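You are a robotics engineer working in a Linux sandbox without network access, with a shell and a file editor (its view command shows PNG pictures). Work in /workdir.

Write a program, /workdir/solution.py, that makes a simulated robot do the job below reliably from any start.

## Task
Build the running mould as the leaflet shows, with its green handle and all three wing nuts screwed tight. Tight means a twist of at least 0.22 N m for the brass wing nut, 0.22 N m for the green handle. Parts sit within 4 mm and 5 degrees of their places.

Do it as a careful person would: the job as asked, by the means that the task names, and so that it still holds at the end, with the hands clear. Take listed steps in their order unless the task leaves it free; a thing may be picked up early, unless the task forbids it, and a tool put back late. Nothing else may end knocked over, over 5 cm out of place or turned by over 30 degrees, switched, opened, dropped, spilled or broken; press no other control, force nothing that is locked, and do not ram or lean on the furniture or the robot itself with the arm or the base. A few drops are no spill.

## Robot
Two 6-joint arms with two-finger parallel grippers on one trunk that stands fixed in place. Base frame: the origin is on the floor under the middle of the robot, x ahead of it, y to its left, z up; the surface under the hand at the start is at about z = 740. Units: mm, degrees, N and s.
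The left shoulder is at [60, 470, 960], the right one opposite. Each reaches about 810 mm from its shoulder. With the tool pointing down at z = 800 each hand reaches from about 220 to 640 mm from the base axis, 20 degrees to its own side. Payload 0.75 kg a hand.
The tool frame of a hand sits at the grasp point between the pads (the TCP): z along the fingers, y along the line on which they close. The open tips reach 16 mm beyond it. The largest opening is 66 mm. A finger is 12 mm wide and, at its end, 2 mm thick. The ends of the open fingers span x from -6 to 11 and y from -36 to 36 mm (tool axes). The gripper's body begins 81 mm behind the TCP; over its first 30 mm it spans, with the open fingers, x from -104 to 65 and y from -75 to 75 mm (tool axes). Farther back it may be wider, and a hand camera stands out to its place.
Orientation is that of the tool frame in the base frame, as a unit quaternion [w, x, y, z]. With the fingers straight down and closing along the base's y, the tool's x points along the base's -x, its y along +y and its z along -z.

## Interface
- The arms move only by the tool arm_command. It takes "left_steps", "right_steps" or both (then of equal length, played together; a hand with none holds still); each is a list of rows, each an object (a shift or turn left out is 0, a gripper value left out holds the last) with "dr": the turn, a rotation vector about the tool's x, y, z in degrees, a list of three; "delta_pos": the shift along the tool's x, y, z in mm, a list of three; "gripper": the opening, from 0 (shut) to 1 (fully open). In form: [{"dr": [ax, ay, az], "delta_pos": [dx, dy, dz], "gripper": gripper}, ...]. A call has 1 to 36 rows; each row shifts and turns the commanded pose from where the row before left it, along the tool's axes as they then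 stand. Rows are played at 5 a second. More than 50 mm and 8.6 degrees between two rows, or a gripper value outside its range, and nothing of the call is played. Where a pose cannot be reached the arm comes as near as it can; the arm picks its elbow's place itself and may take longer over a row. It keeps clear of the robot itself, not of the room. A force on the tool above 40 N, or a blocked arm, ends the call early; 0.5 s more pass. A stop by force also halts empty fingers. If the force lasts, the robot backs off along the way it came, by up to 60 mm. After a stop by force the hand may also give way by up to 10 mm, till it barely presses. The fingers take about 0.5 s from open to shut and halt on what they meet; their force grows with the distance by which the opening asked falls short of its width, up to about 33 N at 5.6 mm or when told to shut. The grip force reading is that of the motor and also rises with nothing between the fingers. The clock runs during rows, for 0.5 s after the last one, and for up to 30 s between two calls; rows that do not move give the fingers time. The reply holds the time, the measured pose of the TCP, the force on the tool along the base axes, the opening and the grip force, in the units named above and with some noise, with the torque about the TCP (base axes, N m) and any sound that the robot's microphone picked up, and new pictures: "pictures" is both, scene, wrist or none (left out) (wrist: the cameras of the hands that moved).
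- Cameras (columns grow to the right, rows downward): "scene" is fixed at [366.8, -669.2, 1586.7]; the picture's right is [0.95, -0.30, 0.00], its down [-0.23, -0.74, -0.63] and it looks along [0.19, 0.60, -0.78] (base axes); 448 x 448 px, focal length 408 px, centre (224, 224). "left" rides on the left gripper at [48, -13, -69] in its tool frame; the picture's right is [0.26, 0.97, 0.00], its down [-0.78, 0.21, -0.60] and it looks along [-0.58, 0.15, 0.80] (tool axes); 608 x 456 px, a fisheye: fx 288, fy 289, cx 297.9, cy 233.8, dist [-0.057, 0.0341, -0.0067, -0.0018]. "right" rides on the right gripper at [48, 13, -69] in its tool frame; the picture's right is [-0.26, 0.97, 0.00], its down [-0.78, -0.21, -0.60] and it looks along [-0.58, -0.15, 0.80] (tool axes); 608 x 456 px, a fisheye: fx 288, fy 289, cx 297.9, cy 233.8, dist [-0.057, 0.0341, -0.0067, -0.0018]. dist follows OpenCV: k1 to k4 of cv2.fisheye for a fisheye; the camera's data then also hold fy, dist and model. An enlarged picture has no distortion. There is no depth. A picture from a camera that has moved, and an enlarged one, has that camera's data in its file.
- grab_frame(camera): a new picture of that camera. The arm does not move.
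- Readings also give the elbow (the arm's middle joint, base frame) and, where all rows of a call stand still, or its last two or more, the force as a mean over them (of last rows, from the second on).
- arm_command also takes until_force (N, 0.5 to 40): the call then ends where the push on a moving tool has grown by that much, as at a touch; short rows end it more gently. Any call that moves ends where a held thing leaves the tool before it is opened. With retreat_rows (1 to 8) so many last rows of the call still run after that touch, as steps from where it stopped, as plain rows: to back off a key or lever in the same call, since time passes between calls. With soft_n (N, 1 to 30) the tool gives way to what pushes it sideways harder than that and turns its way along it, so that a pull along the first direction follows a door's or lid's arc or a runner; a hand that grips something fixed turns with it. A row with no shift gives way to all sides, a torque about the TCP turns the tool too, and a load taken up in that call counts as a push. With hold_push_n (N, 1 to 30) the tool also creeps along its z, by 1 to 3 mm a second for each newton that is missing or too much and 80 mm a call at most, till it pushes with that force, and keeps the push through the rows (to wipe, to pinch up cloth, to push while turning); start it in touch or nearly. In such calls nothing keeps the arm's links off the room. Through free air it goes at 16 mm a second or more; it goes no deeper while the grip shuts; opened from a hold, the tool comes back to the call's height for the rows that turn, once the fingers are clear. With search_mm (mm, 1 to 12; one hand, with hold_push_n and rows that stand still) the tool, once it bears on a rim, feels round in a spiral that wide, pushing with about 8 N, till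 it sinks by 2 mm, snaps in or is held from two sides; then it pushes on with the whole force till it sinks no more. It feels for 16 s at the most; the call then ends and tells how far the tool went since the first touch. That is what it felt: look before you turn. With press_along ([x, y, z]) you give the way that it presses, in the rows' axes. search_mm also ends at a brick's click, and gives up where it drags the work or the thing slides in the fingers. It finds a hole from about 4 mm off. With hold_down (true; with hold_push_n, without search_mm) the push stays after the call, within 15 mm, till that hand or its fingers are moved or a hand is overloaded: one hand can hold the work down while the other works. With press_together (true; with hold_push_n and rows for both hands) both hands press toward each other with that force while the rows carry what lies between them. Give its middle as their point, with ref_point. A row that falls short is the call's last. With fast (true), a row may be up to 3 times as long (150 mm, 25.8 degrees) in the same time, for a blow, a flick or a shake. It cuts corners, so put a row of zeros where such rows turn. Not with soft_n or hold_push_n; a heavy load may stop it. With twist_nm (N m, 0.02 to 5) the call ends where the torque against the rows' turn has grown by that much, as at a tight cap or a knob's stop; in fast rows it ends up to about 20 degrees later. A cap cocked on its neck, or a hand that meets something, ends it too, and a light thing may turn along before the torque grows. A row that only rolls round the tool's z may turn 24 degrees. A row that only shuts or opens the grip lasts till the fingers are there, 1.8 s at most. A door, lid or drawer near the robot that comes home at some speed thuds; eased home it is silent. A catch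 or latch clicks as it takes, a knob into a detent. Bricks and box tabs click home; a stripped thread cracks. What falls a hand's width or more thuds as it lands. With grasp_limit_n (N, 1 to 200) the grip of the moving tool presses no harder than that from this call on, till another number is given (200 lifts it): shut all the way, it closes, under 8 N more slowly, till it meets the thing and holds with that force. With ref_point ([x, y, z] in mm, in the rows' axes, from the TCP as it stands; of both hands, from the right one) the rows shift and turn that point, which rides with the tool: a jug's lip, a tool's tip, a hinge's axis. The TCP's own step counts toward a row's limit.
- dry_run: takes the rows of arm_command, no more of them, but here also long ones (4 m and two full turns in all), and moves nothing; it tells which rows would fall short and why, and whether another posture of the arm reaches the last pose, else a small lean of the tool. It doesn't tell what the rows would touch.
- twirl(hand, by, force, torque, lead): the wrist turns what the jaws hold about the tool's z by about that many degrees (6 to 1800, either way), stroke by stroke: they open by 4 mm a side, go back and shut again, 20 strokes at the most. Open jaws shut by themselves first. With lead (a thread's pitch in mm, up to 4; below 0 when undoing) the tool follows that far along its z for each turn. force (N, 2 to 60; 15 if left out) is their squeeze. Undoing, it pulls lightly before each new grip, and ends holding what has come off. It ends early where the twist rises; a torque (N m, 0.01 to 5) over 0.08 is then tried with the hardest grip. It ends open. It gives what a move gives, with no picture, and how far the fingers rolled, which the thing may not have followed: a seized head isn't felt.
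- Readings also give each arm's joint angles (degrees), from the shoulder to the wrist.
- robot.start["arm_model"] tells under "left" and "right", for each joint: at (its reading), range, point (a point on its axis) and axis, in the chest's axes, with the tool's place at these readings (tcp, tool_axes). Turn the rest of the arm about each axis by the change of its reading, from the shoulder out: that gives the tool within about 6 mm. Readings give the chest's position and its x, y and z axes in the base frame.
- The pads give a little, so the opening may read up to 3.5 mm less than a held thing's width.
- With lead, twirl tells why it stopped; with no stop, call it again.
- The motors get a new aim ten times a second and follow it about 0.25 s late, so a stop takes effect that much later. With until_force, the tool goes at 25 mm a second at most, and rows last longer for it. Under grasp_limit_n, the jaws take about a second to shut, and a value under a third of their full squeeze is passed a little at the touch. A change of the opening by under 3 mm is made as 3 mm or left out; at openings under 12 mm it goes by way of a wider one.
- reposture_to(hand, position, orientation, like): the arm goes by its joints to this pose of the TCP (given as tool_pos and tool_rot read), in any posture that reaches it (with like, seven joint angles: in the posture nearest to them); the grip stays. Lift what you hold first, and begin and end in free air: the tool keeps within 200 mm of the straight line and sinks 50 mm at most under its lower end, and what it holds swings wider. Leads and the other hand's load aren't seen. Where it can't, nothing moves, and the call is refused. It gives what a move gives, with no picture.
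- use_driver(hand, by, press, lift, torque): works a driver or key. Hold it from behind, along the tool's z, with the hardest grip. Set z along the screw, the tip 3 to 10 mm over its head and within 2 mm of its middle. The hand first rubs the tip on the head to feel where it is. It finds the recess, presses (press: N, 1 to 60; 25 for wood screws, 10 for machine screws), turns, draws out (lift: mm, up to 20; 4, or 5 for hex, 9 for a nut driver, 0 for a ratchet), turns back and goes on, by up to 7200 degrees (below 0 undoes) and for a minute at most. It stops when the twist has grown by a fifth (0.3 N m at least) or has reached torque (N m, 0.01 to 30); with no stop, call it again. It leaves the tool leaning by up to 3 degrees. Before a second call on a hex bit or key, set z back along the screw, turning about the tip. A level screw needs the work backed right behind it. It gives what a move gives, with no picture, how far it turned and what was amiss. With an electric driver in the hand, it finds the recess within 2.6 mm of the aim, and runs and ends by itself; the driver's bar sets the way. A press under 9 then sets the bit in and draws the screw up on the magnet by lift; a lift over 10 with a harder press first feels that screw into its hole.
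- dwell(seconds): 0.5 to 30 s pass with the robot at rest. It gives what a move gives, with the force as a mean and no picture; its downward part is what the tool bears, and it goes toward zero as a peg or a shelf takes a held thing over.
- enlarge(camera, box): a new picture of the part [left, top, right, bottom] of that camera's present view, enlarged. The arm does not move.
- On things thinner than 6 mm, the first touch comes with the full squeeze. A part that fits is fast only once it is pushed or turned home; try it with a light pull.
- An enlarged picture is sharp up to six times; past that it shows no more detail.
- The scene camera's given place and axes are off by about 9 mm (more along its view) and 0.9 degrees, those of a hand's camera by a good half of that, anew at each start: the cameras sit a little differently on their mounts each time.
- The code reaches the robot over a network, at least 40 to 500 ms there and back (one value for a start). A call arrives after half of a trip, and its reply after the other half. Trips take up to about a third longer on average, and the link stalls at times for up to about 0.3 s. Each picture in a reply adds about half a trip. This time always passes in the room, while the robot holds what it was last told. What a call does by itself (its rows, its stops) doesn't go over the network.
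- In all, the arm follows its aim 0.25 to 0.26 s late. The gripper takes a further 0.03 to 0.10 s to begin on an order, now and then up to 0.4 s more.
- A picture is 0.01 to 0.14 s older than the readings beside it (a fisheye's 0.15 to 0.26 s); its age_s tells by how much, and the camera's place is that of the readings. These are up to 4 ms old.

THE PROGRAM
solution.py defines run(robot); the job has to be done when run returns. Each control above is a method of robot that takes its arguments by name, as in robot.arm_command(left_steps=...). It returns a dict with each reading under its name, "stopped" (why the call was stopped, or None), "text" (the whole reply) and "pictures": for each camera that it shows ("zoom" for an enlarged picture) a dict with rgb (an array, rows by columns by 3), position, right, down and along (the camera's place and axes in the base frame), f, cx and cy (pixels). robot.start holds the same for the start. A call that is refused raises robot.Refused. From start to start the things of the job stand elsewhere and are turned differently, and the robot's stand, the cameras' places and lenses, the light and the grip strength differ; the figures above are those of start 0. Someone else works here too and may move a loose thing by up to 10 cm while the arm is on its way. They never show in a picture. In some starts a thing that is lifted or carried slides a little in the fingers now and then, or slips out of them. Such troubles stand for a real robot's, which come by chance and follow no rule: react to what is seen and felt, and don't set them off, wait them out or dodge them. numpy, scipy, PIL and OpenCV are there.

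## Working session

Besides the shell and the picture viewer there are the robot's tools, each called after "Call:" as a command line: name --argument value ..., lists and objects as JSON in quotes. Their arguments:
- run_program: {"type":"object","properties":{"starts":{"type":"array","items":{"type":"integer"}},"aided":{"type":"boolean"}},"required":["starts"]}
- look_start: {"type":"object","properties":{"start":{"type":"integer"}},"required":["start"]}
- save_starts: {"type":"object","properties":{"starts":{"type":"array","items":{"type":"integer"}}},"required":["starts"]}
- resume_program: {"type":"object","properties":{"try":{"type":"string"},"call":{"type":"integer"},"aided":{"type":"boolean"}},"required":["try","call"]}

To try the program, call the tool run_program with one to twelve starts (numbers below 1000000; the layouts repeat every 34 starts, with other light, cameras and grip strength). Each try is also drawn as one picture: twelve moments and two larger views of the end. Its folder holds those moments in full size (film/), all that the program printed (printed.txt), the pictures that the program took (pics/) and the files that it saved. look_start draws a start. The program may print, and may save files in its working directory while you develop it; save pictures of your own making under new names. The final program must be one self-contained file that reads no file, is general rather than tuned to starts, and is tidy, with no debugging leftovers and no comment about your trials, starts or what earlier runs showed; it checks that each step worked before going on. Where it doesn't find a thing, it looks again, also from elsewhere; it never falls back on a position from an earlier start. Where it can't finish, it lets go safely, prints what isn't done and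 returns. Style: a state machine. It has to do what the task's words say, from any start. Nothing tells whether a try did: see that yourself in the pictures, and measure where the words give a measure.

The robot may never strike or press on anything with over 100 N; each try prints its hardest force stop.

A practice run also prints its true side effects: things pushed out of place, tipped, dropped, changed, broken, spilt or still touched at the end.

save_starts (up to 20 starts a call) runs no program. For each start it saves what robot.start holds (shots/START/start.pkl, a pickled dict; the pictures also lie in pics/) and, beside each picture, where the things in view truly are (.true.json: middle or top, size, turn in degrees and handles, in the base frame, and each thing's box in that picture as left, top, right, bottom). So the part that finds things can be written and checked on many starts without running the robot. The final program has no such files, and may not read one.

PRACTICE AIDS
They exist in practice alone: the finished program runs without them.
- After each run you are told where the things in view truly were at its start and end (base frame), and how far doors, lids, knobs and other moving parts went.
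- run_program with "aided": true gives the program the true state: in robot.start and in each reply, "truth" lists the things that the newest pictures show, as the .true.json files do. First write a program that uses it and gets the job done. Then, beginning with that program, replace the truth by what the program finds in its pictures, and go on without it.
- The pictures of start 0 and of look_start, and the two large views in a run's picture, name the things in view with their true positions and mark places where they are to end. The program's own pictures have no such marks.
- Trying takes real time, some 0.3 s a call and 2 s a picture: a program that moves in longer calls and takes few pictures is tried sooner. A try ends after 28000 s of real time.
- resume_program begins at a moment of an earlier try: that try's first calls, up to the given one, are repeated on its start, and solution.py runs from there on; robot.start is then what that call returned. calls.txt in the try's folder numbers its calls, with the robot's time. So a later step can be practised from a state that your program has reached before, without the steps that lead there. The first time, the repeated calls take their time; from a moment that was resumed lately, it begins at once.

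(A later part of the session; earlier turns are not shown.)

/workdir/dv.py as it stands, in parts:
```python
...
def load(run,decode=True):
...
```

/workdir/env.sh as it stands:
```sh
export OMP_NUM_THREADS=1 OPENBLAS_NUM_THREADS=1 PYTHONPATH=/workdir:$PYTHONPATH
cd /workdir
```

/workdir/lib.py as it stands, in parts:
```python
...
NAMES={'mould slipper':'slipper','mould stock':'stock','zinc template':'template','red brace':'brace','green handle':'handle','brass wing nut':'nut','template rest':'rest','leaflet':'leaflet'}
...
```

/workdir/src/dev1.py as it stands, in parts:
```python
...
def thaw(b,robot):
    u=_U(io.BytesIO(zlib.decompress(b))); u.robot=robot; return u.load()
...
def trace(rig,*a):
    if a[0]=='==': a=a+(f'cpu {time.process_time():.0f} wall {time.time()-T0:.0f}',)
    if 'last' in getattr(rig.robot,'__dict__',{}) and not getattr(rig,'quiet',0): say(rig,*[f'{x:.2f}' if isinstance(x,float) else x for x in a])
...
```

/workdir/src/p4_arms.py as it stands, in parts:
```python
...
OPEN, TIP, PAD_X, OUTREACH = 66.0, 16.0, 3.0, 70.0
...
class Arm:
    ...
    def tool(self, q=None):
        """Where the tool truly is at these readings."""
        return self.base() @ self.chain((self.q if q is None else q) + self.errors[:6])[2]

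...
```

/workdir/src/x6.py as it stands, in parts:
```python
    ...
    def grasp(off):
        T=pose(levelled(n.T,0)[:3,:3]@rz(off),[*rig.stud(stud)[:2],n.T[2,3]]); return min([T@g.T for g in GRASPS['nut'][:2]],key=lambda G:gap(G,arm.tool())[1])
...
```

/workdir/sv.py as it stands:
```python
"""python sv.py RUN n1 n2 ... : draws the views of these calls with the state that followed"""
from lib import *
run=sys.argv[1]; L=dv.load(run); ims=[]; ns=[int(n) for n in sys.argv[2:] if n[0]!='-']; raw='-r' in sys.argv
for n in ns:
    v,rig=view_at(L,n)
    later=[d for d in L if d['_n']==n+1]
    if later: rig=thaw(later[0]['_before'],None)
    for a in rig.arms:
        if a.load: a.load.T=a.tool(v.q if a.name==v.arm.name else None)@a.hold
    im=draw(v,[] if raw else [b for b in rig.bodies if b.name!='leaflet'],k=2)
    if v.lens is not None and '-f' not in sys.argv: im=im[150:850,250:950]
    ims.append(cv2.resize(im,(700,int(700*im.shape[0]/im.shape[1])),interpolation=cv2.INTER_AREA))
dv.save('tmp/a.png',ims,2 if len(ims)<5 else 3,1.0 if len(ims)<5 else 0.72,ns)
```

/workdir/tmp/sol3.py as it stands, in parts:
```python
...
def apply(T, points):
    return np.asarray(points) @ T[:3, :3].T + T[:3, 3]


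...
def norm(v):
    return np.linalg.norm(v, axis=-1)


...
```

```bash
. /workdir/env.sh; cd /workdir; cat src/p2_*.py; cat src/p6_*.py
```

```text
# ---------------------------------------------------------------- shapes

class Shape:
    """Convex solids, for hiding and for collisions, and the edges that a camera sees of them."""

    def __init__(self):
        self.hulls, self.edges, self.lathes = [], [], []

    def solid(self, corners):
        self.hulls.append(np.asarray(corners, float))
        return self

    def line(self, points, closed=False):
        points = np.asarray(points, float)
        self.edges += list(zip(points, np.roll(points, -1, 0)))[:None if closed else -1]
        return self

    def prism(self, axis, span, outline, pieces=None, sharp=None):
        """An outline drawn out along an axis; a hollow outline needs its convex pieces."""
        ends = [np.insert(np.array(outline, float), axis, at, 1) for at in span]
        self.line(ends[0], True).line(ends[1], True)
        self.edges += [(ends[0][i], ends[1][i]) for i in sharp or range(len(outline))]
        for piece in pieces or [outline]:
            self.solid(np.vstack([np.insert(np.array(piece, float), axis, at, 1) for at in span]))
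        return self

    def box(self, x, y, z):
        return self.prism(2, z, rectangle(x, y))

    def block(self, x, y, z):
        return self.solid(list(itertools.product(x, y, z)))

    def ring(self, x, y, z, radius):
        return self.line(circle(radius, 20, z) + [x, y, 0], True)

    def lathe(self, x, y, profile, count=24):
        """A convex turned body about a vertical axis, from its (radius, height) profile."""
        self.lathes.append(np.vstack([circle(radius, count, z) for radius, z in profile]) + [x, y, 0])
        return self.solid(np.vstack([circle(radius, count // 2, z) for radius, z in profile]) + [x, y, 0])

    def stud(self, x, y, foot, top):
        return self.lathe(x, y, [(STUD, foot), (STUD, top)], 16)

    def done(self, spacing=6.0):
        planes, skin = [], []
        for corners in self.hulls:
            hull = ConvexHull(corners)
            planes.append(np.unique(hull.equations.round(5), axis=0))
            skin.append(corners[hull.vertices])
            for i, j in {tuple(sorted(e)) for t in hull.simplices for e in itertools.combinations(t, 2)}:
                count = int(norm(corners[i] - corners[j]) / spacing) + 2
                skin.append(np.linspace(corners[i], corners[j], count)[1:-1])
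        self.planes = np.vstack(planes).astype(np.float32)
        self.first = np.cumsum([0] + [len(p) for p in planes[:-1]])
        skin = np.vstack(skin)
        self.skin = skin[np.unique((skin / (0.6 * spacing)).round(), axis=0, return_index=True)[1]]
        self.corners = np.vstack(self.hulls)
        self.centre = (self.corners.min(0) + self.corners.max(0)) / 2
        self.half = self.corners.max(0) - self.centre
        self.radius = norm(self.corners - self.centre).max()
        self.edges = np.array(self.edges).reshape(-1, 2, 3)
        return self

    def distance(self, points):
        """How far points lie outside at the least; below 0 inside."""
        heights = self.planes[:, :3] @ points.T.astype(np.float32) + self.planes[:, 3:]
        return np.maximum.reduceat(heights, self.first).min(0)

    def hides(self, eye, points, grow=-0.2):
        """Which points the shape, grown by so much, hides from the eye."""
        outside = (self.planes[:, :3] @ eye + self.planes[:, 3] - grow).astype(np.float32)[:, None]
        rate = self.planes[:, :3] @ (points - eye).T.astype(np.float32)
        rate[np.abs(rate) < 1e-6] = 1e-6
        at = -outside / rate
        enter = np.maximum.reduceat(np.where(rate < 0, at, 0), self.first)
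        leave = np.minimum.reduceat(np.where(rate > 0, at, 1), self.first)
        return (np.maximum(enter, 0) < np.minimum(leave, 1)).any(0)

    def contours(self, eye):
        """The edges, with the outlines that the turned bodies show to this eye."""
        found = [self.edges]
        for points in self.lathes:
            towards = unit(points.mean(0) - eye)
            local = (points - eye) @ frame(towards, np.eye(3)[np.abs(towards).argmin()], eye)[:3, :3]
            rim = points[cv2.convexHull((local[:, :2] / local[:, 2:]).astype(np.float32), returnPoints=False)[:, 0]]
            found.append(np.stack([rim, np.roll(rim, -1, 0)], 1))
        return np.vstack(found)


def rectangle(a, b):
    return [(a[0], b[0]), (a[1], b[0]), (a[1], b[1]), (a[0], b[1])]


def circle(radius, count, z=0.0):
    turn = np.arange(count) * 2 * np.pi / count
    return np.stack([radius * np.cos(turn), radius * np.sin(turn), np.full(count, z)], 1)


STUD = 3.7
CENTRE_STUD, STOCK_STUD = np.array([0.0, 8.0]), np.array([0.0, 140.0])
LOW_STUD, HIGH_STUD = np.array([-110.0, 0.0]), np.array([110.0, 0.0])
ARCH = [(0, 17), (1, 20.5), (4, 21.6), (7, 20.4), (9, 21.5), (11, 25.1), (15, 26.4), (18, 25.9), (27, 30.1),
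        (37, 33.1), (47, 34.6), (60, 35.1)]


def arch(first, last, drop):
    half = [(along * (last - first) / 120, height - drop) for along, height in ARCH]
    return [(first + a, b) for a, b in half] + [(last - a, b) for a, b in half[-2::-1]]


def arch_pieces(curve, near, far, foot, top):
    return [rectangle((near, curve[0][0]), (foot, top)), rectangle((curve[-1][0], far), (foot, top)),
            rectangle((near, far), (curve[11][1], top)),
            [curve[2], curve[5], curve[9], (curve[9][0], top), (near, top)],
            [curve[-3], curve[-6], curve[-10], (curve[-10][0], top), (far, top)]]


def slipper_shape():
    shape = Shape().box((-130, 130), (-25, 25), (0, 17.6)).stud(*CENTRE_STUD, 17.6, 78.9)
    for side, top in ((-1, 71.8), (1, 83.8)):
        shape.box((110 * side - 15.8, 110 * side + 15.8), (-19.8, 19.8), (17.6, top)).stud(110 * side, 0, top, top + 19)
        shape.prism(1, (-22, 22), [(9.7 * side, 17.6), (34 * side, 17.6), (22.2 * side, 39.5), (9.7 * side, 39.5)])
    return shape.done()


def stock_shape():
    curve = arch(23, 143, 0)
    outline = [(143, 0), (167, 0), (167, 70), (-54, 70), (-54, 0), (-34, 0), (-34, 18), (18, 18), (18, 0), (23, 0)]
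    pieces = arch_pieces(curve, 18, 167, 0, 70) + [rectangle((-54, -34), (0, 70)), rectangle((-54, 23), (18, 70))]
    return Shape().prism(0, (-9, 9), outline + curve, pieces, range(10)).ring(0, 0, 70, 4.4).stud(0, 132, 70, 102.7).done()


def template_shape():
    curve = arch(23.2, 141, 3.1)
    outline = [(141, 2), (157, 2), (157, 70), (20, 70), (20, 2), (23.2, 2)]
    shape = Shape().prism(0, (9.5, 11.5), outline + curve, arch_pieces(curve, 20, 157, 2, 72), range(6))
    shape.box((-11.5, 11.5), (-20, 157), (70, 72)).box((-11.5, -9.5), (20, 157), (56, 70))
    for y, z in itertools.product((0, 132), (70, 72)):
        shape.ring(0, y, z, 5)
    return shape.done()


def brace_shape():
    return Shape().box((-103, 103), (-12, 12), (0, 11.6)).ring(-89, 0, 11.6, 5.1).ring(89, 0, 11.6, 5.1).done()


def nut_shape():
    shape = Shape().lathe(0, 0, [(8, 0), (6.6, 9.1)])
    shape.ring(0, 0, 0, 8).ring(0, 0, 0, 4.4).ring(0, 0, 9.1, 6.6).ring(0, 0, 9.1, 4.4)
    wing = [(7.6, 1.2), (12.1, 2), (19.1, 9), (20.6, 15.1), (18.1, 19.2), (13, 18.7), (6.3, 9.3)]
    for side in (-1, 1):
        shape.prism(1, (-1.7, 1.7), [(side * x, z) for x, z in wing])
    return shape.done(4)


def handle_shape():
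    knob = [(10.9, 16), (16.6, 23.4), (18, 26.7), (18, 38.6), (17, 41.4), (14, 44)]
    return Shape().lathe(0, 0, [(11.7, 0), (11.7, 8), (10.9, 16)]).lathe(0, 0, knob).ring(0, 0, 8, 11.7).done()


def rest_shape():
    return Shape().box((-30, 30), (-97.5, 97.5), (0, 9.5)).box((-8, 8), (-77.3, 77.3), (9.5, 82)).done()


def leaflet_shape():
    face = [(-210, -96.5, 0), (210, -96.5, 0), (210, 29, 267), (-210, 29, 267)]
    return Shape().line(face, True).solid(face + [(-210, 96.5, 0), (210, 96.5, 0)]).done(12)


@functools.cache
def hand_shape(width, whole=True):
    """A gripper opened so many mm, or only its fingers, in the tool frame."""
    shape = Shape()
    levels = [(16, (-2.3, 8.3), (0, 2)), (-35, (-21, 20), (4.3, 22)), (-55, (-29, 30), (6, 26.5)), (-74, (-21, 21), (6, 26.5))]
    for side in (-1, 1):
        shape.solid([(x, side * (width / 2 + y), z) for z, xs, ys in levels for x in xs for y in ys])
    if whole:
        shape.block((-37, 33), (-78, 78), (-104, -74)).block((40, 68), (-32, 32), (-100, -66))
        shape.block((-117, 45), (-28, 28), (-150, -96))
    return shape.done(5)


SHAPES = dict(slipper=slipper_shape(), stock=stock_shape(), template=template_shape(), brace=brace_shape(),
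              nut=nut_shape(), handle=handle_shape(), rest=rest_shape(), leaflet=leaflet_shape())


# ---------------------------------------------------------------- finding things

WORK_AREA = np.array([[170.0, -680.0], [830.0, 680.0]])
LEAFLET_AREA = np.array([[600.0, -450.0], [1000.0, 450.0]])
ON_BENCH = slack([10, 10, 0.08], [0.15, 0.15, 15])
SLACKS = dict(template=slack([10, 10, 6], [8, 8, 15]), nut=slack([10, 10, 1], [4, 4, 15]), handle=slack([10, 10, 1], [4, 4, 15]))
LIES = dict(
    slipper=[(np.eye(3), 0)], rest=[(np.eye(3), 0)], leaflet=[(np.eye(3), 0)],
    stock=[(np.eye(3), 0), (ry(90), 0), (ry(-90), 0)],
    brace=[(np.eye(3), 0), (rx(90), 0)],
    nut=[(rx(90) @ rz(roll), -0.7) for roll in (0, -17, 17)] + [(rx(119), -0.3), (np.eye(3), 0)],
    handle=[(rx(77), 0), (np.eye(3), 0), (rx(180), 0)],
    template=[(ry(roll), 0) for roll in (-69, 90, 180, -25, 0, 25, 55, 125, -45, -90, -125)]
    + [(rx(pitch), 0) for pitch in (-13, -7, 7, 13)] + [(np.eye(3), 12), (ry(-75), 8), (ry(-59), 0)])


def ramp(value, low, high):
    return np.clip((value - low) / (high - low), 0, 1)


def colours(view):
    """For each kind of thing, how much each pixel looks like it; the bench's colour is the measure."""
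    if 'colours' not in view.cache:
        light = np.log(cv2.GaussianBlur(view.rgb.astype(np.float32), (0, 0), 0.7) + 6)
        bench = bench_pixels(view)[1]
        red, green, blue = np.moveaxis(light - (np.median(light[bench], 0) if bench.sum() > 2000 else np.log([66, 108, 115])), 2, 0)
        warm, yellow = (red - green).astype(np.float32), (green - blue).astype(np.float32)
        brace = ramp(warm - yellow, 0.6, 0.76)
        stock = ramp(yellow - warm, -0.48, -0.38) * ramp(yellow, 0.18, 0.28) * ramp(warm, 0.45, 0.6) * ramp(green, -0.7, -0.4)
        wood = ramp(warm, 0.55, 0.65) * ramp(yellow, 0.08, 0.16) * (1 - brace) * (1 - 0.7 * stock)
        nut = ramp(yellow - 0.5 * warm, 0.02, 0.2) * ramp(warm, 0.25, 0.45)
        found = dict(
            brace=brace, stock=stock, slipper=wood, rest=wood, nut=nut,
            handle=ramp(yellow, 0.15, 0.27) * ramp(warm, 0.5, 0.35),
            template=np.maximum(ramp(warm, 0.3, 0.48), ramp(warm - green, 0.4, 0.6)) * ramp(yellow, 0.17, 0.1)
            * ramp(warm, 0.72, 0.6) * ramp(green, -0.9, -0.6),
            leaflet=ramp(warm, 0.35, 0.5) * ramp(green, 0, 0.3),
            bench=ramp(warm, 0.45, 0.25) * ramp(yellow, 0.2, 0.1) * ramp(warm - green, 0.6, 0.4))
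        view.cache['colours'] = {name: (255 * image).astype(np.uint8) for name, image in found.items()}
    return view.cache['colours']


def open_pixels(view, bodies):
    """Where a picture shows the room with neither the robot nor these bodies in the way."""
    pixels = np.moveaxis(np.mgrid[2:view.size[1]:4, 2:view.size[0]:4][::-1], 0, 2) - 0.5
    ends = view.centre + 900 * view.rays(pixels).reshape(-1, 3)
    free = view.sees(ends, bodies).reshape(pixels.shape[:2]).astype(np.uint8)
    return cv2.resize(cv2.erode(free, disc(3)), tuple(view.size), interpolation=cv2.INTER_NEAREST)


def bench_outline(views):
    """The corners of the bench top, as far as the views show it."""
    shown = sum(bench_map(view)[1] for view in views) > 1.5
    shown = cv2.morphologyEx(shown.astype(np.uint8), cv2.MORPH_OPEN, disc(15))
    corners = cv2.convexHull(np.argwhere(shown).astype(np.int32))[:, 0] * MAP_STEP + MAP_CORNER
    return Shape().solid(np.vstack([np.insert(corners, 2, z, 1) for z in (0, 2000)])).done(500)


def colour_volume(views, name, corner, cells, step, known):
    """For each cell of a grid: the share of the views that show the thing's colour there, not the bench."""
    flat = (np.moveaxis(np.indices(cells[:2] + (1,)), 0, 3)[:, :, 0] * step + corner).astype(np.float32)
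    shown, against = np.zeros((2,) + cells, np.float32)
    for view in views:
        evidence = np.dstack([colours(view)[name], colours(view)['bench']]) * open_pixels(view, known)[..., None]
        for level in range(cells[2]):
            points = flat[::2, ::2] + level * step * Z
            coarse = np.dstack([view.project(points), ramp(norm(points - view.centre), 800, 300) / 255]).astype(np.float32)
            fine = cv2.warpAffine(coarse, np.eye(2, 3) * 2, cells[1::-1], borderMode=cv2.BORDER_REPLICATE)
            seen = cv2.remap(evidence, fine[..., :2].copy(), None, cv2.INTER_LINEAR)
            shown[..., level] += fine[..., 2] * seen[..., 0]
            against[..., level] += fine[..., 2] * seen[..., 1]
    return shown / (shown + 2 * against + 0.1 + 0.03 * len(views))


@functools.cache
def probes(name):
    """Points within a thing's shape, and points just outside it."""
    shape = SHAPES[name]
    rim = np.clip(shape.radius / 6, 4, 12)
    points = shape.centre + np.random.default_rng(0).uniform(-1, 1, (40000, 3)) * (shape.half + 2 * rim)
    if name == 'leaflet':
        points = points[(points[:, 2] > 0) & (points[:, 2] < 20) & (points[:, 1] < -50)]
    distance = shape.distance(points)
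    return points[distance < 0][:120], points[(distance > 0.6 * rim) & (distance < 1.4 * rim)][:120]


def resting(shape, R, place, lift=0.0):
    """The pose of a shape that is turned by R and lies on the bench with its middle over a place."""
    p = np.append(place[:2], 0) - R @ shape.centre
    return pose(R, [p[0], p[1], BENCH + lift - (shape.corners @ R[2]).min()])


def rolled(body):
    """The poses into which a nut on its side may have rolled or tipped."""
    if body.name != 'nut' or body.T[2, 2] > 0.7:
        return []
    return [resting(body.shape, rz(azimuth(body.T[:3, 2]) + 90) @ R, body.centre, lift) for R, lift in LIES['nut'][:-1]]


def guesses(views, name, region, bench, known, most):
    """The poses on the bench that best match where the thing's colour is seen."""
    shape, (inner, outer) = SHAPES[name], probes(name)
    step = 3.0 if shape.radius < 40 else 4.0
    tall = max(apply(resting(shape, R, Z, lift), inner)[:, 2].max() - BENCH for R, lift in LIES[name])
    corner = np.append(region[0] - shape.radius - 20, BENCH + 1.5)
    cells = tuple(np.ceil(np.append(region[1] + shape.radius + 20 - corner[:2], tall + 14) / step).astype(int) + 1)
    volume = colour_volume(views, name, corner, cells, step, known)
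    span = int(min(shape.radius / 2, 100 if name == 'leaflet' else 30) / step)
    near = cv2.dilate(cv2.blur(volume.max(2), (3, 3)), disc(2 * span + 1))
    places = np.argwhere(near[::2, ::2] > 0.25) * 2
    spots = np.insert(places * step + corner[:2], 2, BENCH, 1)
    places = places[((spots[:, :2] >= region[0]) & (spots[:, :2] <= region[1])).all(1)
                    & (bench.distance(spots) < {'rest': -35, 'slipper': -25, 'leaflet': 100}.get(name, 0))]
    strides, volume, found = np.array([cells[1] * cells[2], cells[2], 1]), volume.ravel(), []
    patches = places // (8 if name == 'template' else 2) @ [1000, 1]
    for (R, lift), yaw in itertools.product(LIES[name], range(0, 360, 24 if shape.radius < 40 else 5)):
        T, score = resting(shape, rz(yaw) @ R, np.zeros(2), lift), 0
        for points, weight in ((inner, 1), (outer, -0.6)):
            offsets = np.rint((apply(T, points) - [0, 0, corner[2]]) / step).astype(int)
            offsets = offsets[(offsets[:, 2] >= 0) & (offsets[:, 2] < cells[2])] @ strides
            score = score + weight * volume.take(places[:, :1] * strides[0] + places[:, 1:] * strides[1] + offsets, mode='clip').mean(1)
        order = np.argsort(-score)
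        for index in order[np.sort(np.unique(patches[order], return_index=True)[1])[:12]]:
            found.append((score[index], shifted(T, np.append(places[index] * step + corner[:2], 0))))
    chosen = []
    for score, T in sorted(found, key=lambda f: -f[0]):
        if len(chosen) == most or score < 0.12:
            break
        apart = np.array([norm(apply(T, inner[:12]) - apply(other, inner[:12])).mean() for other in chosen])
        if (apart > 2.5 * step).all() and (apart < 1.5 * shape.radius).sum() < 10:
            chosen.append(T)
    return chosen


def nearest_views(views, body, known, most):
    """The views that show most of a body, and largest."""
    points = apply(body.T, probes(body.name)[0][:30])
    worth = [view.sees(points, known).mean() / norm(view.centre - body.centre) for view in views]
    return [views[i] for i in np.argsort(worth)[::-1][:most] if worth[i] > 0]


def colour_share(views, body, known):
    """Of what the views show where the body is taken to be: the share that has its colour."""
    points, shares = apply(body.T, probes(body.name)[0]), []
    for view in views:
        column, row = np.rint(view.project(points[view.sees(points, known)])).astype(int).T
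        shares.append((colours(view)[body.name][row, column] + 255.0 - colours(view)['bench'][row, column]) / 510)
    return float(np.concatenate(shares + [[0]]).mean())


def refine(views, body, known, reaches=(8, 4, 2), loose=None):
    """Fits the body to the views; returns how well they agree with it, from 0 to 1."""
    edges, count = fit(views, {body: SLACKS.get(body.name, ON_BENCH) if loose is None else loose}, known, reaches)[body]
    return edges * count / (count + 3) * colour_share(views, body, known)


def find(views, name, region, bench, known, count=1):
    """Up to count things of this name, apart from the known ones; the best first."""
    scored = []
    for T in guesses(views, name, region, bench, known, 30 if name == 'template' else 8 + 6 * count):
        body = Body(name, SHAPES[name], T)
        scored.append((refine(nearest_views(views, body, known, 4), body, known, (12, 8, 4, 2)), body))
    found = []
    for score, body in sorted(scored, key=lambda s: -s[0]):
        sure = sum(other.score > 0.6 for other in found) >= count
        if len(found) < count + 2 and not sure and score > 0.2 and not any(overlap(body, other) for other in found + known):
            body = polish(views, body, known)
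            found += [] if any(overlap(body, other) for other in found + known) else [body]
    return sorted((body for body in found if body.score > 0.38), key=lambda body: -body.score)[:count]


def overlap(body, other):
    return (other.shape.distance(apply(inv(other.T) @ body.T, probes(body.name)[0])) < 0).mean() > 0.25


def polish(views, body, known, rounds=3):
    """The best fit among a body's pose and the poses that are easily mistaken for it."""
    views = nearest_views(views, body, known, 6)
    if body.shape.radius < 40:
        pivot = apply(body.T, 31 * Z) if body.name == 'handle' else body.centre
        twins = [turned(body.T, rz(yaw), pivot) for yaw in range(0, 360, 45)] + rolled(body)
    else:
        twins = [body.T] + [body.T @ pose(None, way * 6 * np.eye(3)[body.shape.half.argmax()]) for way in (-1, 1)]
        if body.name in ('rest', 'leaflet'):
            twins += [body.T @ pose(None, way * np.eye(3)[body.shape.half[:2].argmin()]) for way in (-21, -14, -7, 7, 14, 21)]
        if body.name == 'leaflet':
            twins += [body.T @ pose(None, way * X) for way in (-45, -30, -15, 15, 30, 45)]
        if body.name == 'slipper':
            twins += [turned(T, rz(180), body.centre) for T in twins]
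        if body.name == 'template':
            twins += [turned(body.T, rmat(roll * body.T[:3, 1]), body.centre) for roll in (-10, 10)]
            twins += [body.T @ pose(rz(180), [0, y, 0]) for y in (137, 157, 177)]
    twins = [body.at(T) for T in twins]
    for twin in twins:
        twin.score = refine(views, twin, known, (5, 3, 2, 2))
    best = max(twins, key=lambda twin: twin.score)
    again = rounds > 1 and best.score < 0.6 and norm(best.centre - body.centre) > 4
    return polish(views, best, known, rounds - 1) if again else best
```

```bash
. /workdir/env.sh; cd /workdir; timeout 200 python sv.py 045_start9 244 250 257 260 -f; timeout 100 python - <<'E'
from lib import *
L=dv.load('045_start9',False)
for n in range(243,262):
    d=L[n]; rows=d['_kw'].get('left_steps') or d['_kw'].get('right_steps') or []
    print(n,d['_name'],len(rows),d.get('t'),d.get('left_width'),d.get('left_grip_force'),d.get('left_force'),d.get('sound'),[(t['centre'],t.get('tilt'),t.get('turn')) for t in d.get('truth') or [] if 'templ' in t['name'] and 'rest' not in t['name']][:1])
E
```

```text
243 arm_command 1 447.9 32.4 0.1 [-7.8, -0.4, -1.0] None [([621.0, 569.0, 752.0], 90, None)]
244 grab_frame 0 None None None None None [([621.0, 569.0, 752.0], 90, None)]
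245 arm_command 11 451.5 32.4 0.0 [6.0, 0.5, 0.1] None [([621.0, 569.0, 752.0], 90, None)]
246 arm_command 4 453.0 32.4 0.1 [-3.3, 0.3, 0.4] None [([621.0, 569.0, 752.0], 90, None)]
247 arm_command 4 454.4 32.4 0.0 [4.4, -0.3, -1.5] None [([621.0, 569.0, 752.0], 90, None)]
248 arm_command 4 455.9 32.4 0.0 [1.6, -0.1, -0.8] None [([621.0, 569.0, 752.0], 90, None)]
249 arm_command 1 456.8 32.4 0.0 [2.4, 0.4, -1.1] None [([621.0, 569.0, 752.0], 90, None)]
250 grab_frame 0 None None None None None [([621.0, 569.0, 752.0], 90, None)]
251 arm_command 8 459.4 32.4 0.0 [-0.7, 0.4, -0.6] None [([621.0, 569.0, 752.0], 90, None)]
252 arm_command 4 460.9 32.4 0.1 [-6.9, -1.7, 0.0] None [([621.0, 569.0, 752.0], 90, None)]
253 arm_command 4 462.4 32.4 0.1 [-5.0, -1.7, 0.4] None [([621.0, 569.0, 752.0], 90, None)]
254 arm_command 3 463.9 10.4 32.7 [0.7, -0.5, -0.6] None [([621.0, 571.0, 776.0], 129, None)]
255 arm_command 7 466.0 13.8 32.7 [1.7, -0.2, -2.7] None [([618.0, 571.0, 798.0], 100, None)]
256 arm_command 1 466.9 13.7 33.3 [2.9, 0.2, -2.2] None [([618.0, 571.0, 798.0], 101, None)]
257 grab_frame 0 None None None None None [([618.0, 571.0, 798.0], 101, None)]
258 arm_command 35 475.9 14.6 32.9 [0.6, -0.3, -2.3] None [([411.0, 1.0, 936.0], 66, None)]
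259 arm_command 1 476.8 14.6 33.2 [0.3, -1.1, -1.0] None [([411.0, 1.0, 936.0], 66, None)]
260 grab_frame 0 None None None None None [([411.0, 1.0, 936.0], 66, None)]
261 arm_command 3 478.9 14.6 32.8 [1.0, -1.1, -2.4] None [([411.0, 1.0, 936.0], 66, None)]
```

View /workdir/tmp/a.png

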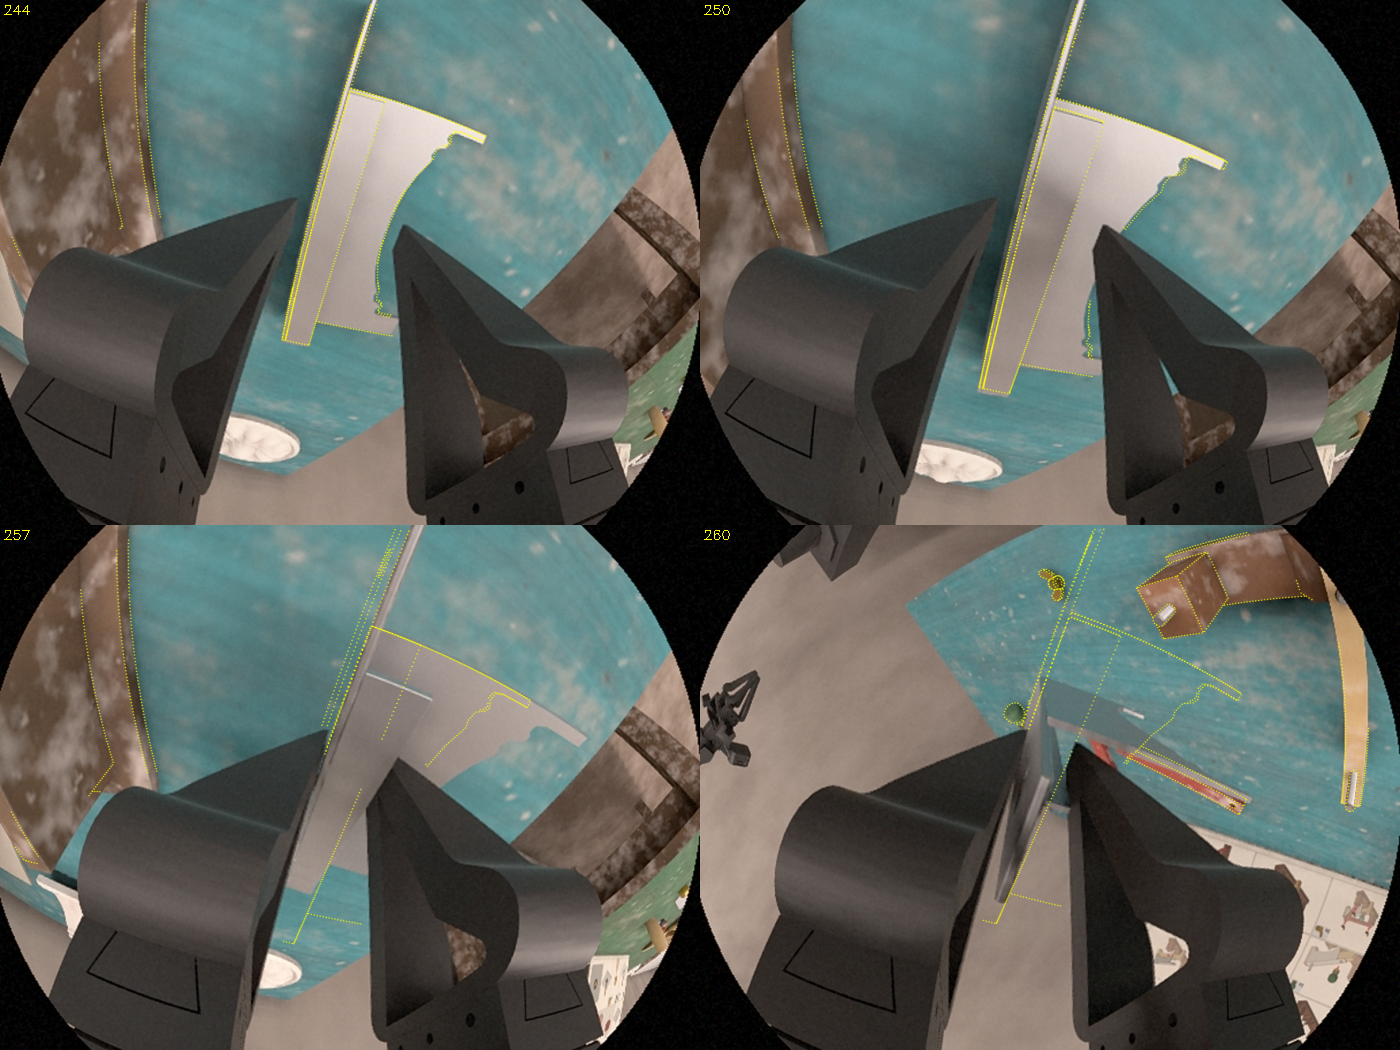

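```bash
. /workdir/env.sh; cd /workdir; cat > t_g.py <<'E'
"""python t_g.py NAME RUN.. : every grasp on a part, with what followed"""
from lib import *
import re
name=sys.argv[1]
full={v:k for k,v in NAMES.items()}[name]
for run in sys.argv[2:]:
    try: L=dv.load(run,False)
    except Exception as e: continue
    tr=[l for l in open(f'runs/{run}/trace.txt')] if glob.glob(f'runs/{run}/trace.txt') else []
    prev={}
    for i,d in enumerate(L):
        if d['_name']!='arm_command' or i+3>=len(L): continue
        for h in('left','right'):
            rows=d['_kw'].get(h+'_steps')
            if not rows: continue
            g=rows[-1].get('gripper')
            if g==0 and prev.get(h,1)!=0 and L[i+1].get('_before'):
                try: rig=thaw(L[i+1]['_before'],None)
                except Exception as e: continue
                a=[a for a in rig.arms if a.name==h][0]
                if a.load and a.load.name==name:
                    G=a.grasp.T; tt=lambda d:[(t.get('tilt'),t['centre'][2]) for t in d.get('truth') or [] if t['name']==full and norm(np.subtract(t['centre'],a.tool()[:3,3]))<150][:1]
                    ins=[l.split()[3] for l in tr if 'inspect '+name in l and d['_n']<int(l[1:l.index(']')])<d['_n']+25][:5]
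                    print(run,d['_n'],h[0],'tip',apply(G,[PAD_X,0,TIP]).round(0),'z',G[:3,2].round(1),'y',G[:3,1].round(1),f'w {a.grasp.width}/{d[h+"_width"]}/{L[i+1].get(h+"_width")}',tt(L[i-1]),tt(d),tt(L[i+1]),' '.join(ins))
            if g is not None: prev[h]=g
E
timeout 550 python t_g.py template $(ls runs | grep -E '^0(36|37|38|39|40|41|42|43|44|45)_') | sed 's/  */ /g; s/\[ /[/g'
```

```text
036_start0 934 l tip [0. 65. 61.] z [0. 0.7 -0.7] y [1. 0. 0.] w 23/23.0/23.0 [(0, 789.0)] [(0, 789.0)] [(0, 831.0)] 
036_start3 390 l tip [4. 104. 52.] z [-1. 0. 0.] y [0. 0. 1.] w 40/39.8/39.8 [(79, 748.0)] [(79, 748.0)] [(80, 790.0)] 
036_start8 186 l tip [-2. 54. 64.] z [1. -0. 0.] y [0. 0. 1.] w 16/15.7/15.7 [(90, 752.0)] [(93, 754.0)] [(94, 797.0)] 
036_start8 206 r tip [0. 101. 59.] z [0. -0.5 -0.9] y [-1. 0. 0.] w 23/22.9/22.9 [(47, 925.0)] [(47, 925.0)] [(47, 925.0)] 
038_start0 318 l tip [0. 65. 61.] z [0. 0.8 -0.5] y [1. 0. 0.] w 23/22.8/22.8 [(0, 789.0)] [(0, 789.0)] [(0, 831.0)] 0.90 0.87 0.87
038_start17 245 l tip [-3. 61. 64.] z [0.8 0.6 0. ] y [0. 0. 1.] w 16/15.6/15.6 [(82, 757.0)] [(82, 757.0)] [(82, 800.0)] 0.74 0.76
038_start17 266 r tip [0. 104. 59.] z [0. -0. -1.] y [1. 0. 0.] w 23/22.9/22.7 [(60, 926.0)] [(60, 927.0)] [(60, 925.0)] 0.84 0.84
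038_start3 259 l tip [3. 100. 51.] z [-1. -0. 0.] y [0. 0. 1.] w 41/40.3/40.3 [(79, 748.0)] [(79, 748.0)] [(80, 790.0)] 0.58 0.56 0.84
038_start3 277 r tip [0. 63. 59.] z [0. 0.5 -0.9] y [1. 0. 0.] w 23/23.0/22.6 [(39, 943.0)] [(39, 943.0)] [(38, 943.0)] 0.84 0.85
038_start8 304 l tip [-2. 55. 64.] z [1. -0. 0.] y [0. 0. 1.] w 16/15.7/15.7 [(90, 752.0)] [(92, 753.0)] [(92, 796.0)] 0.63 0.74 0.88
038_start8 321 r tip [0. 102. 59.] z [0. -0.3 -1. ] y [-1. 0. 0.] w 23/22.9/22.9 [(50, 945.0)] [(50, 945.0)] [(50, 945.0)] 0.88 0.84
043_start1 267 l tip [0. 82. 58.] z [0. 0. -1.] y [-1. 0. 0.] w 23/22.8/22.8 [(0, 789.0)] [(0, 789.0)] [(0, 833.0)] 0.85 0.87 0.87
043_start13 222 l tip [4. 101. 51.] z [-1. 0. 0.] y [0. 0. 1.] w 41/41.0/40.8 [(69, 744.0)] [(69, 744.0)] [(69, 787.0)] 0.64 0.69 0.79
043_start13 241 r tip [0. 62. 59.] z [0. 0.5 -0.9] y [1. 0. 0.] w 23/23.0/22.9 [(38, 943.0)] [(38, 943.0)] [(39, 943.0)] 0.79 0.84
043_start25 299 l tip [0. 82. 58.] z [0. 0. -1.] y [-1. 0. 0.] w 23/22.8/22.8 [(8, 783.0)] [(9, 783.0)] [(9, 826.0)] 0.91
043_start4 154 l tip [3. 63. 51.] z [-1. 0. 0.] y [0. 0. 1.] w 41/40.7/40.7 [(69, 744.0)] [(69, 744.0)] [(69, 787.0)] 0.49 0.57
043_start4 304 l tip [4. 64. 51.] z [-1. 0. 0.] y [0. 0. 1.] w 41/41.0/41.0 [(69, 744.0)] [(69, 744.0)] [(69, 787.0)] 0.52 0.57
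043_start4 353 l tip [6. 82. 52.] z [-1. -0. 0.] y [0. 0. 1.] w 41/39.5/39.5 [(69, 744.0)] [(69, 745.0)] [(69, 784.0)] 0.62 0.67
043_start6 365 l tip [3. 101. 51.] z [-1. -0. 0.] y [0. 0. 1.] w 41/40.5/40.5 [(69, 744.0)] [(69, 744.0)] [(69, 788.0)] 0.54 0.77
043_start6 386 r tip [0. 62. 58.] z [0. 0.5 -0.9] y [1. 0. 0.] w 23/22.4/22.4 [(39, 944.0)] [(39, 944.0)] [(39, 944.0)] 0.87 0.83
043_start9 263 l tip [-1. 81. 64.] z [1. -0. 0.] y [0. 0. -1.] w 16/15.3/15.3 [(90, 752.0)] [(90, 752.0)] [(90, 800.0)] 0.57 0.70 0.77
043_start9 283 r tip [0. 65. 61.] z [0. 0.8 -0.5] y [1. 0. 0.] w 23/23.0/22.9 [(61, 922.0)] [(61, 921.0)] [(60, 921.0)] 0.77 0.83
044_start13 247 r tip [-1. 63. 59.] z [-0. 0.5 -0.9] y [1. -0. -0.] w 23/22.9/22.9 [(39, 942.0)] [(29, 931.0)] [(2, 863.0)] 0.86 0.78
045_start1 219 l tip [0. 82. 58.] z [0. -0. -1.] y [-1. 0. 0.] w 23/22.8/22.8 [(0, 789.0)] [(0, 789.0)] [(0, 834.0)] 0.86 0.88 0.71
045_start14 374 l tip [3. 102. 51.] z [-1. 0. 0.] y [0. 0. 1.] w 41/40.6/40.5 [(69, 744.0)] [(69, 744.0)] [(70, 788.0)] 0.52 0.65 0.80
045_start14 391 r tip [0. 61. 58.] z [0. 0.3 -1. ] y [1. 0. 0.] w 23/22.6/22.6 [(68, 956.0)] [(68, 957.0)] [(68, 957.0)] 0.80 0.87 0.77
045_start16 238 l tip [4. 101. 51.] z [-1. 0. 0.] y [0. 0. 1.] w 41/40.0/40.0 [(69, 744.0)] [(69, 744.0)] [(69, 788.0)] 0.58 0.67 0.79
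045_start16 256 r tip [0. 64. 60.] z [0. 0.7 -0.7] y [1. 0. 0.] w 23/22.9/22.9 [(39, 943.0)] [(39, 944.0)] [(39, 943.0)] 0.79 0.86 0.81
045_start25 196 l tip [0. 83. 58.] z [0. -0. -1.] y [-1. 0. 0.] w 23/22.8/22.8 [(8, 783.0)] [(9, 783.0)] [(9, 825.0)] 0.91
045_start4 299 l tip [4. 64. 51.] z [-1. 0. 0.] y [0. 0. 1.] w 41/40.3/40.3 [(69, 744.0)] [(69, 744.0)] [(69, 788.0)] 0.51 0.74 0.82
045_start4 318 r tip [0. 99. 60.] z [0. -0.8 -0.5] y [-1. 0. 0.] w 23/22.8/22.8 [(49, 975.0)] [(49, 975.0)] [(49, 975.0)] 0.82 0.87
045_start4 341 l tip [0. 61. 58.] z [0. 0.3 -1. ] y [1. 0. 0.] w 23/22.4/22.4 [(35, 940.0)] [(35, 940.0)] [(34, 940.0)] 0.85 0.89 0.81
045_start9 254 l tip [-2. 55. 64.] z [1. 0. 0.] y [0. 0. -1.] w 16/10.4/13.8 [(90, 752.0)] [(129, 776.0)] [(100, 798.0)] 0.26 0.08
```

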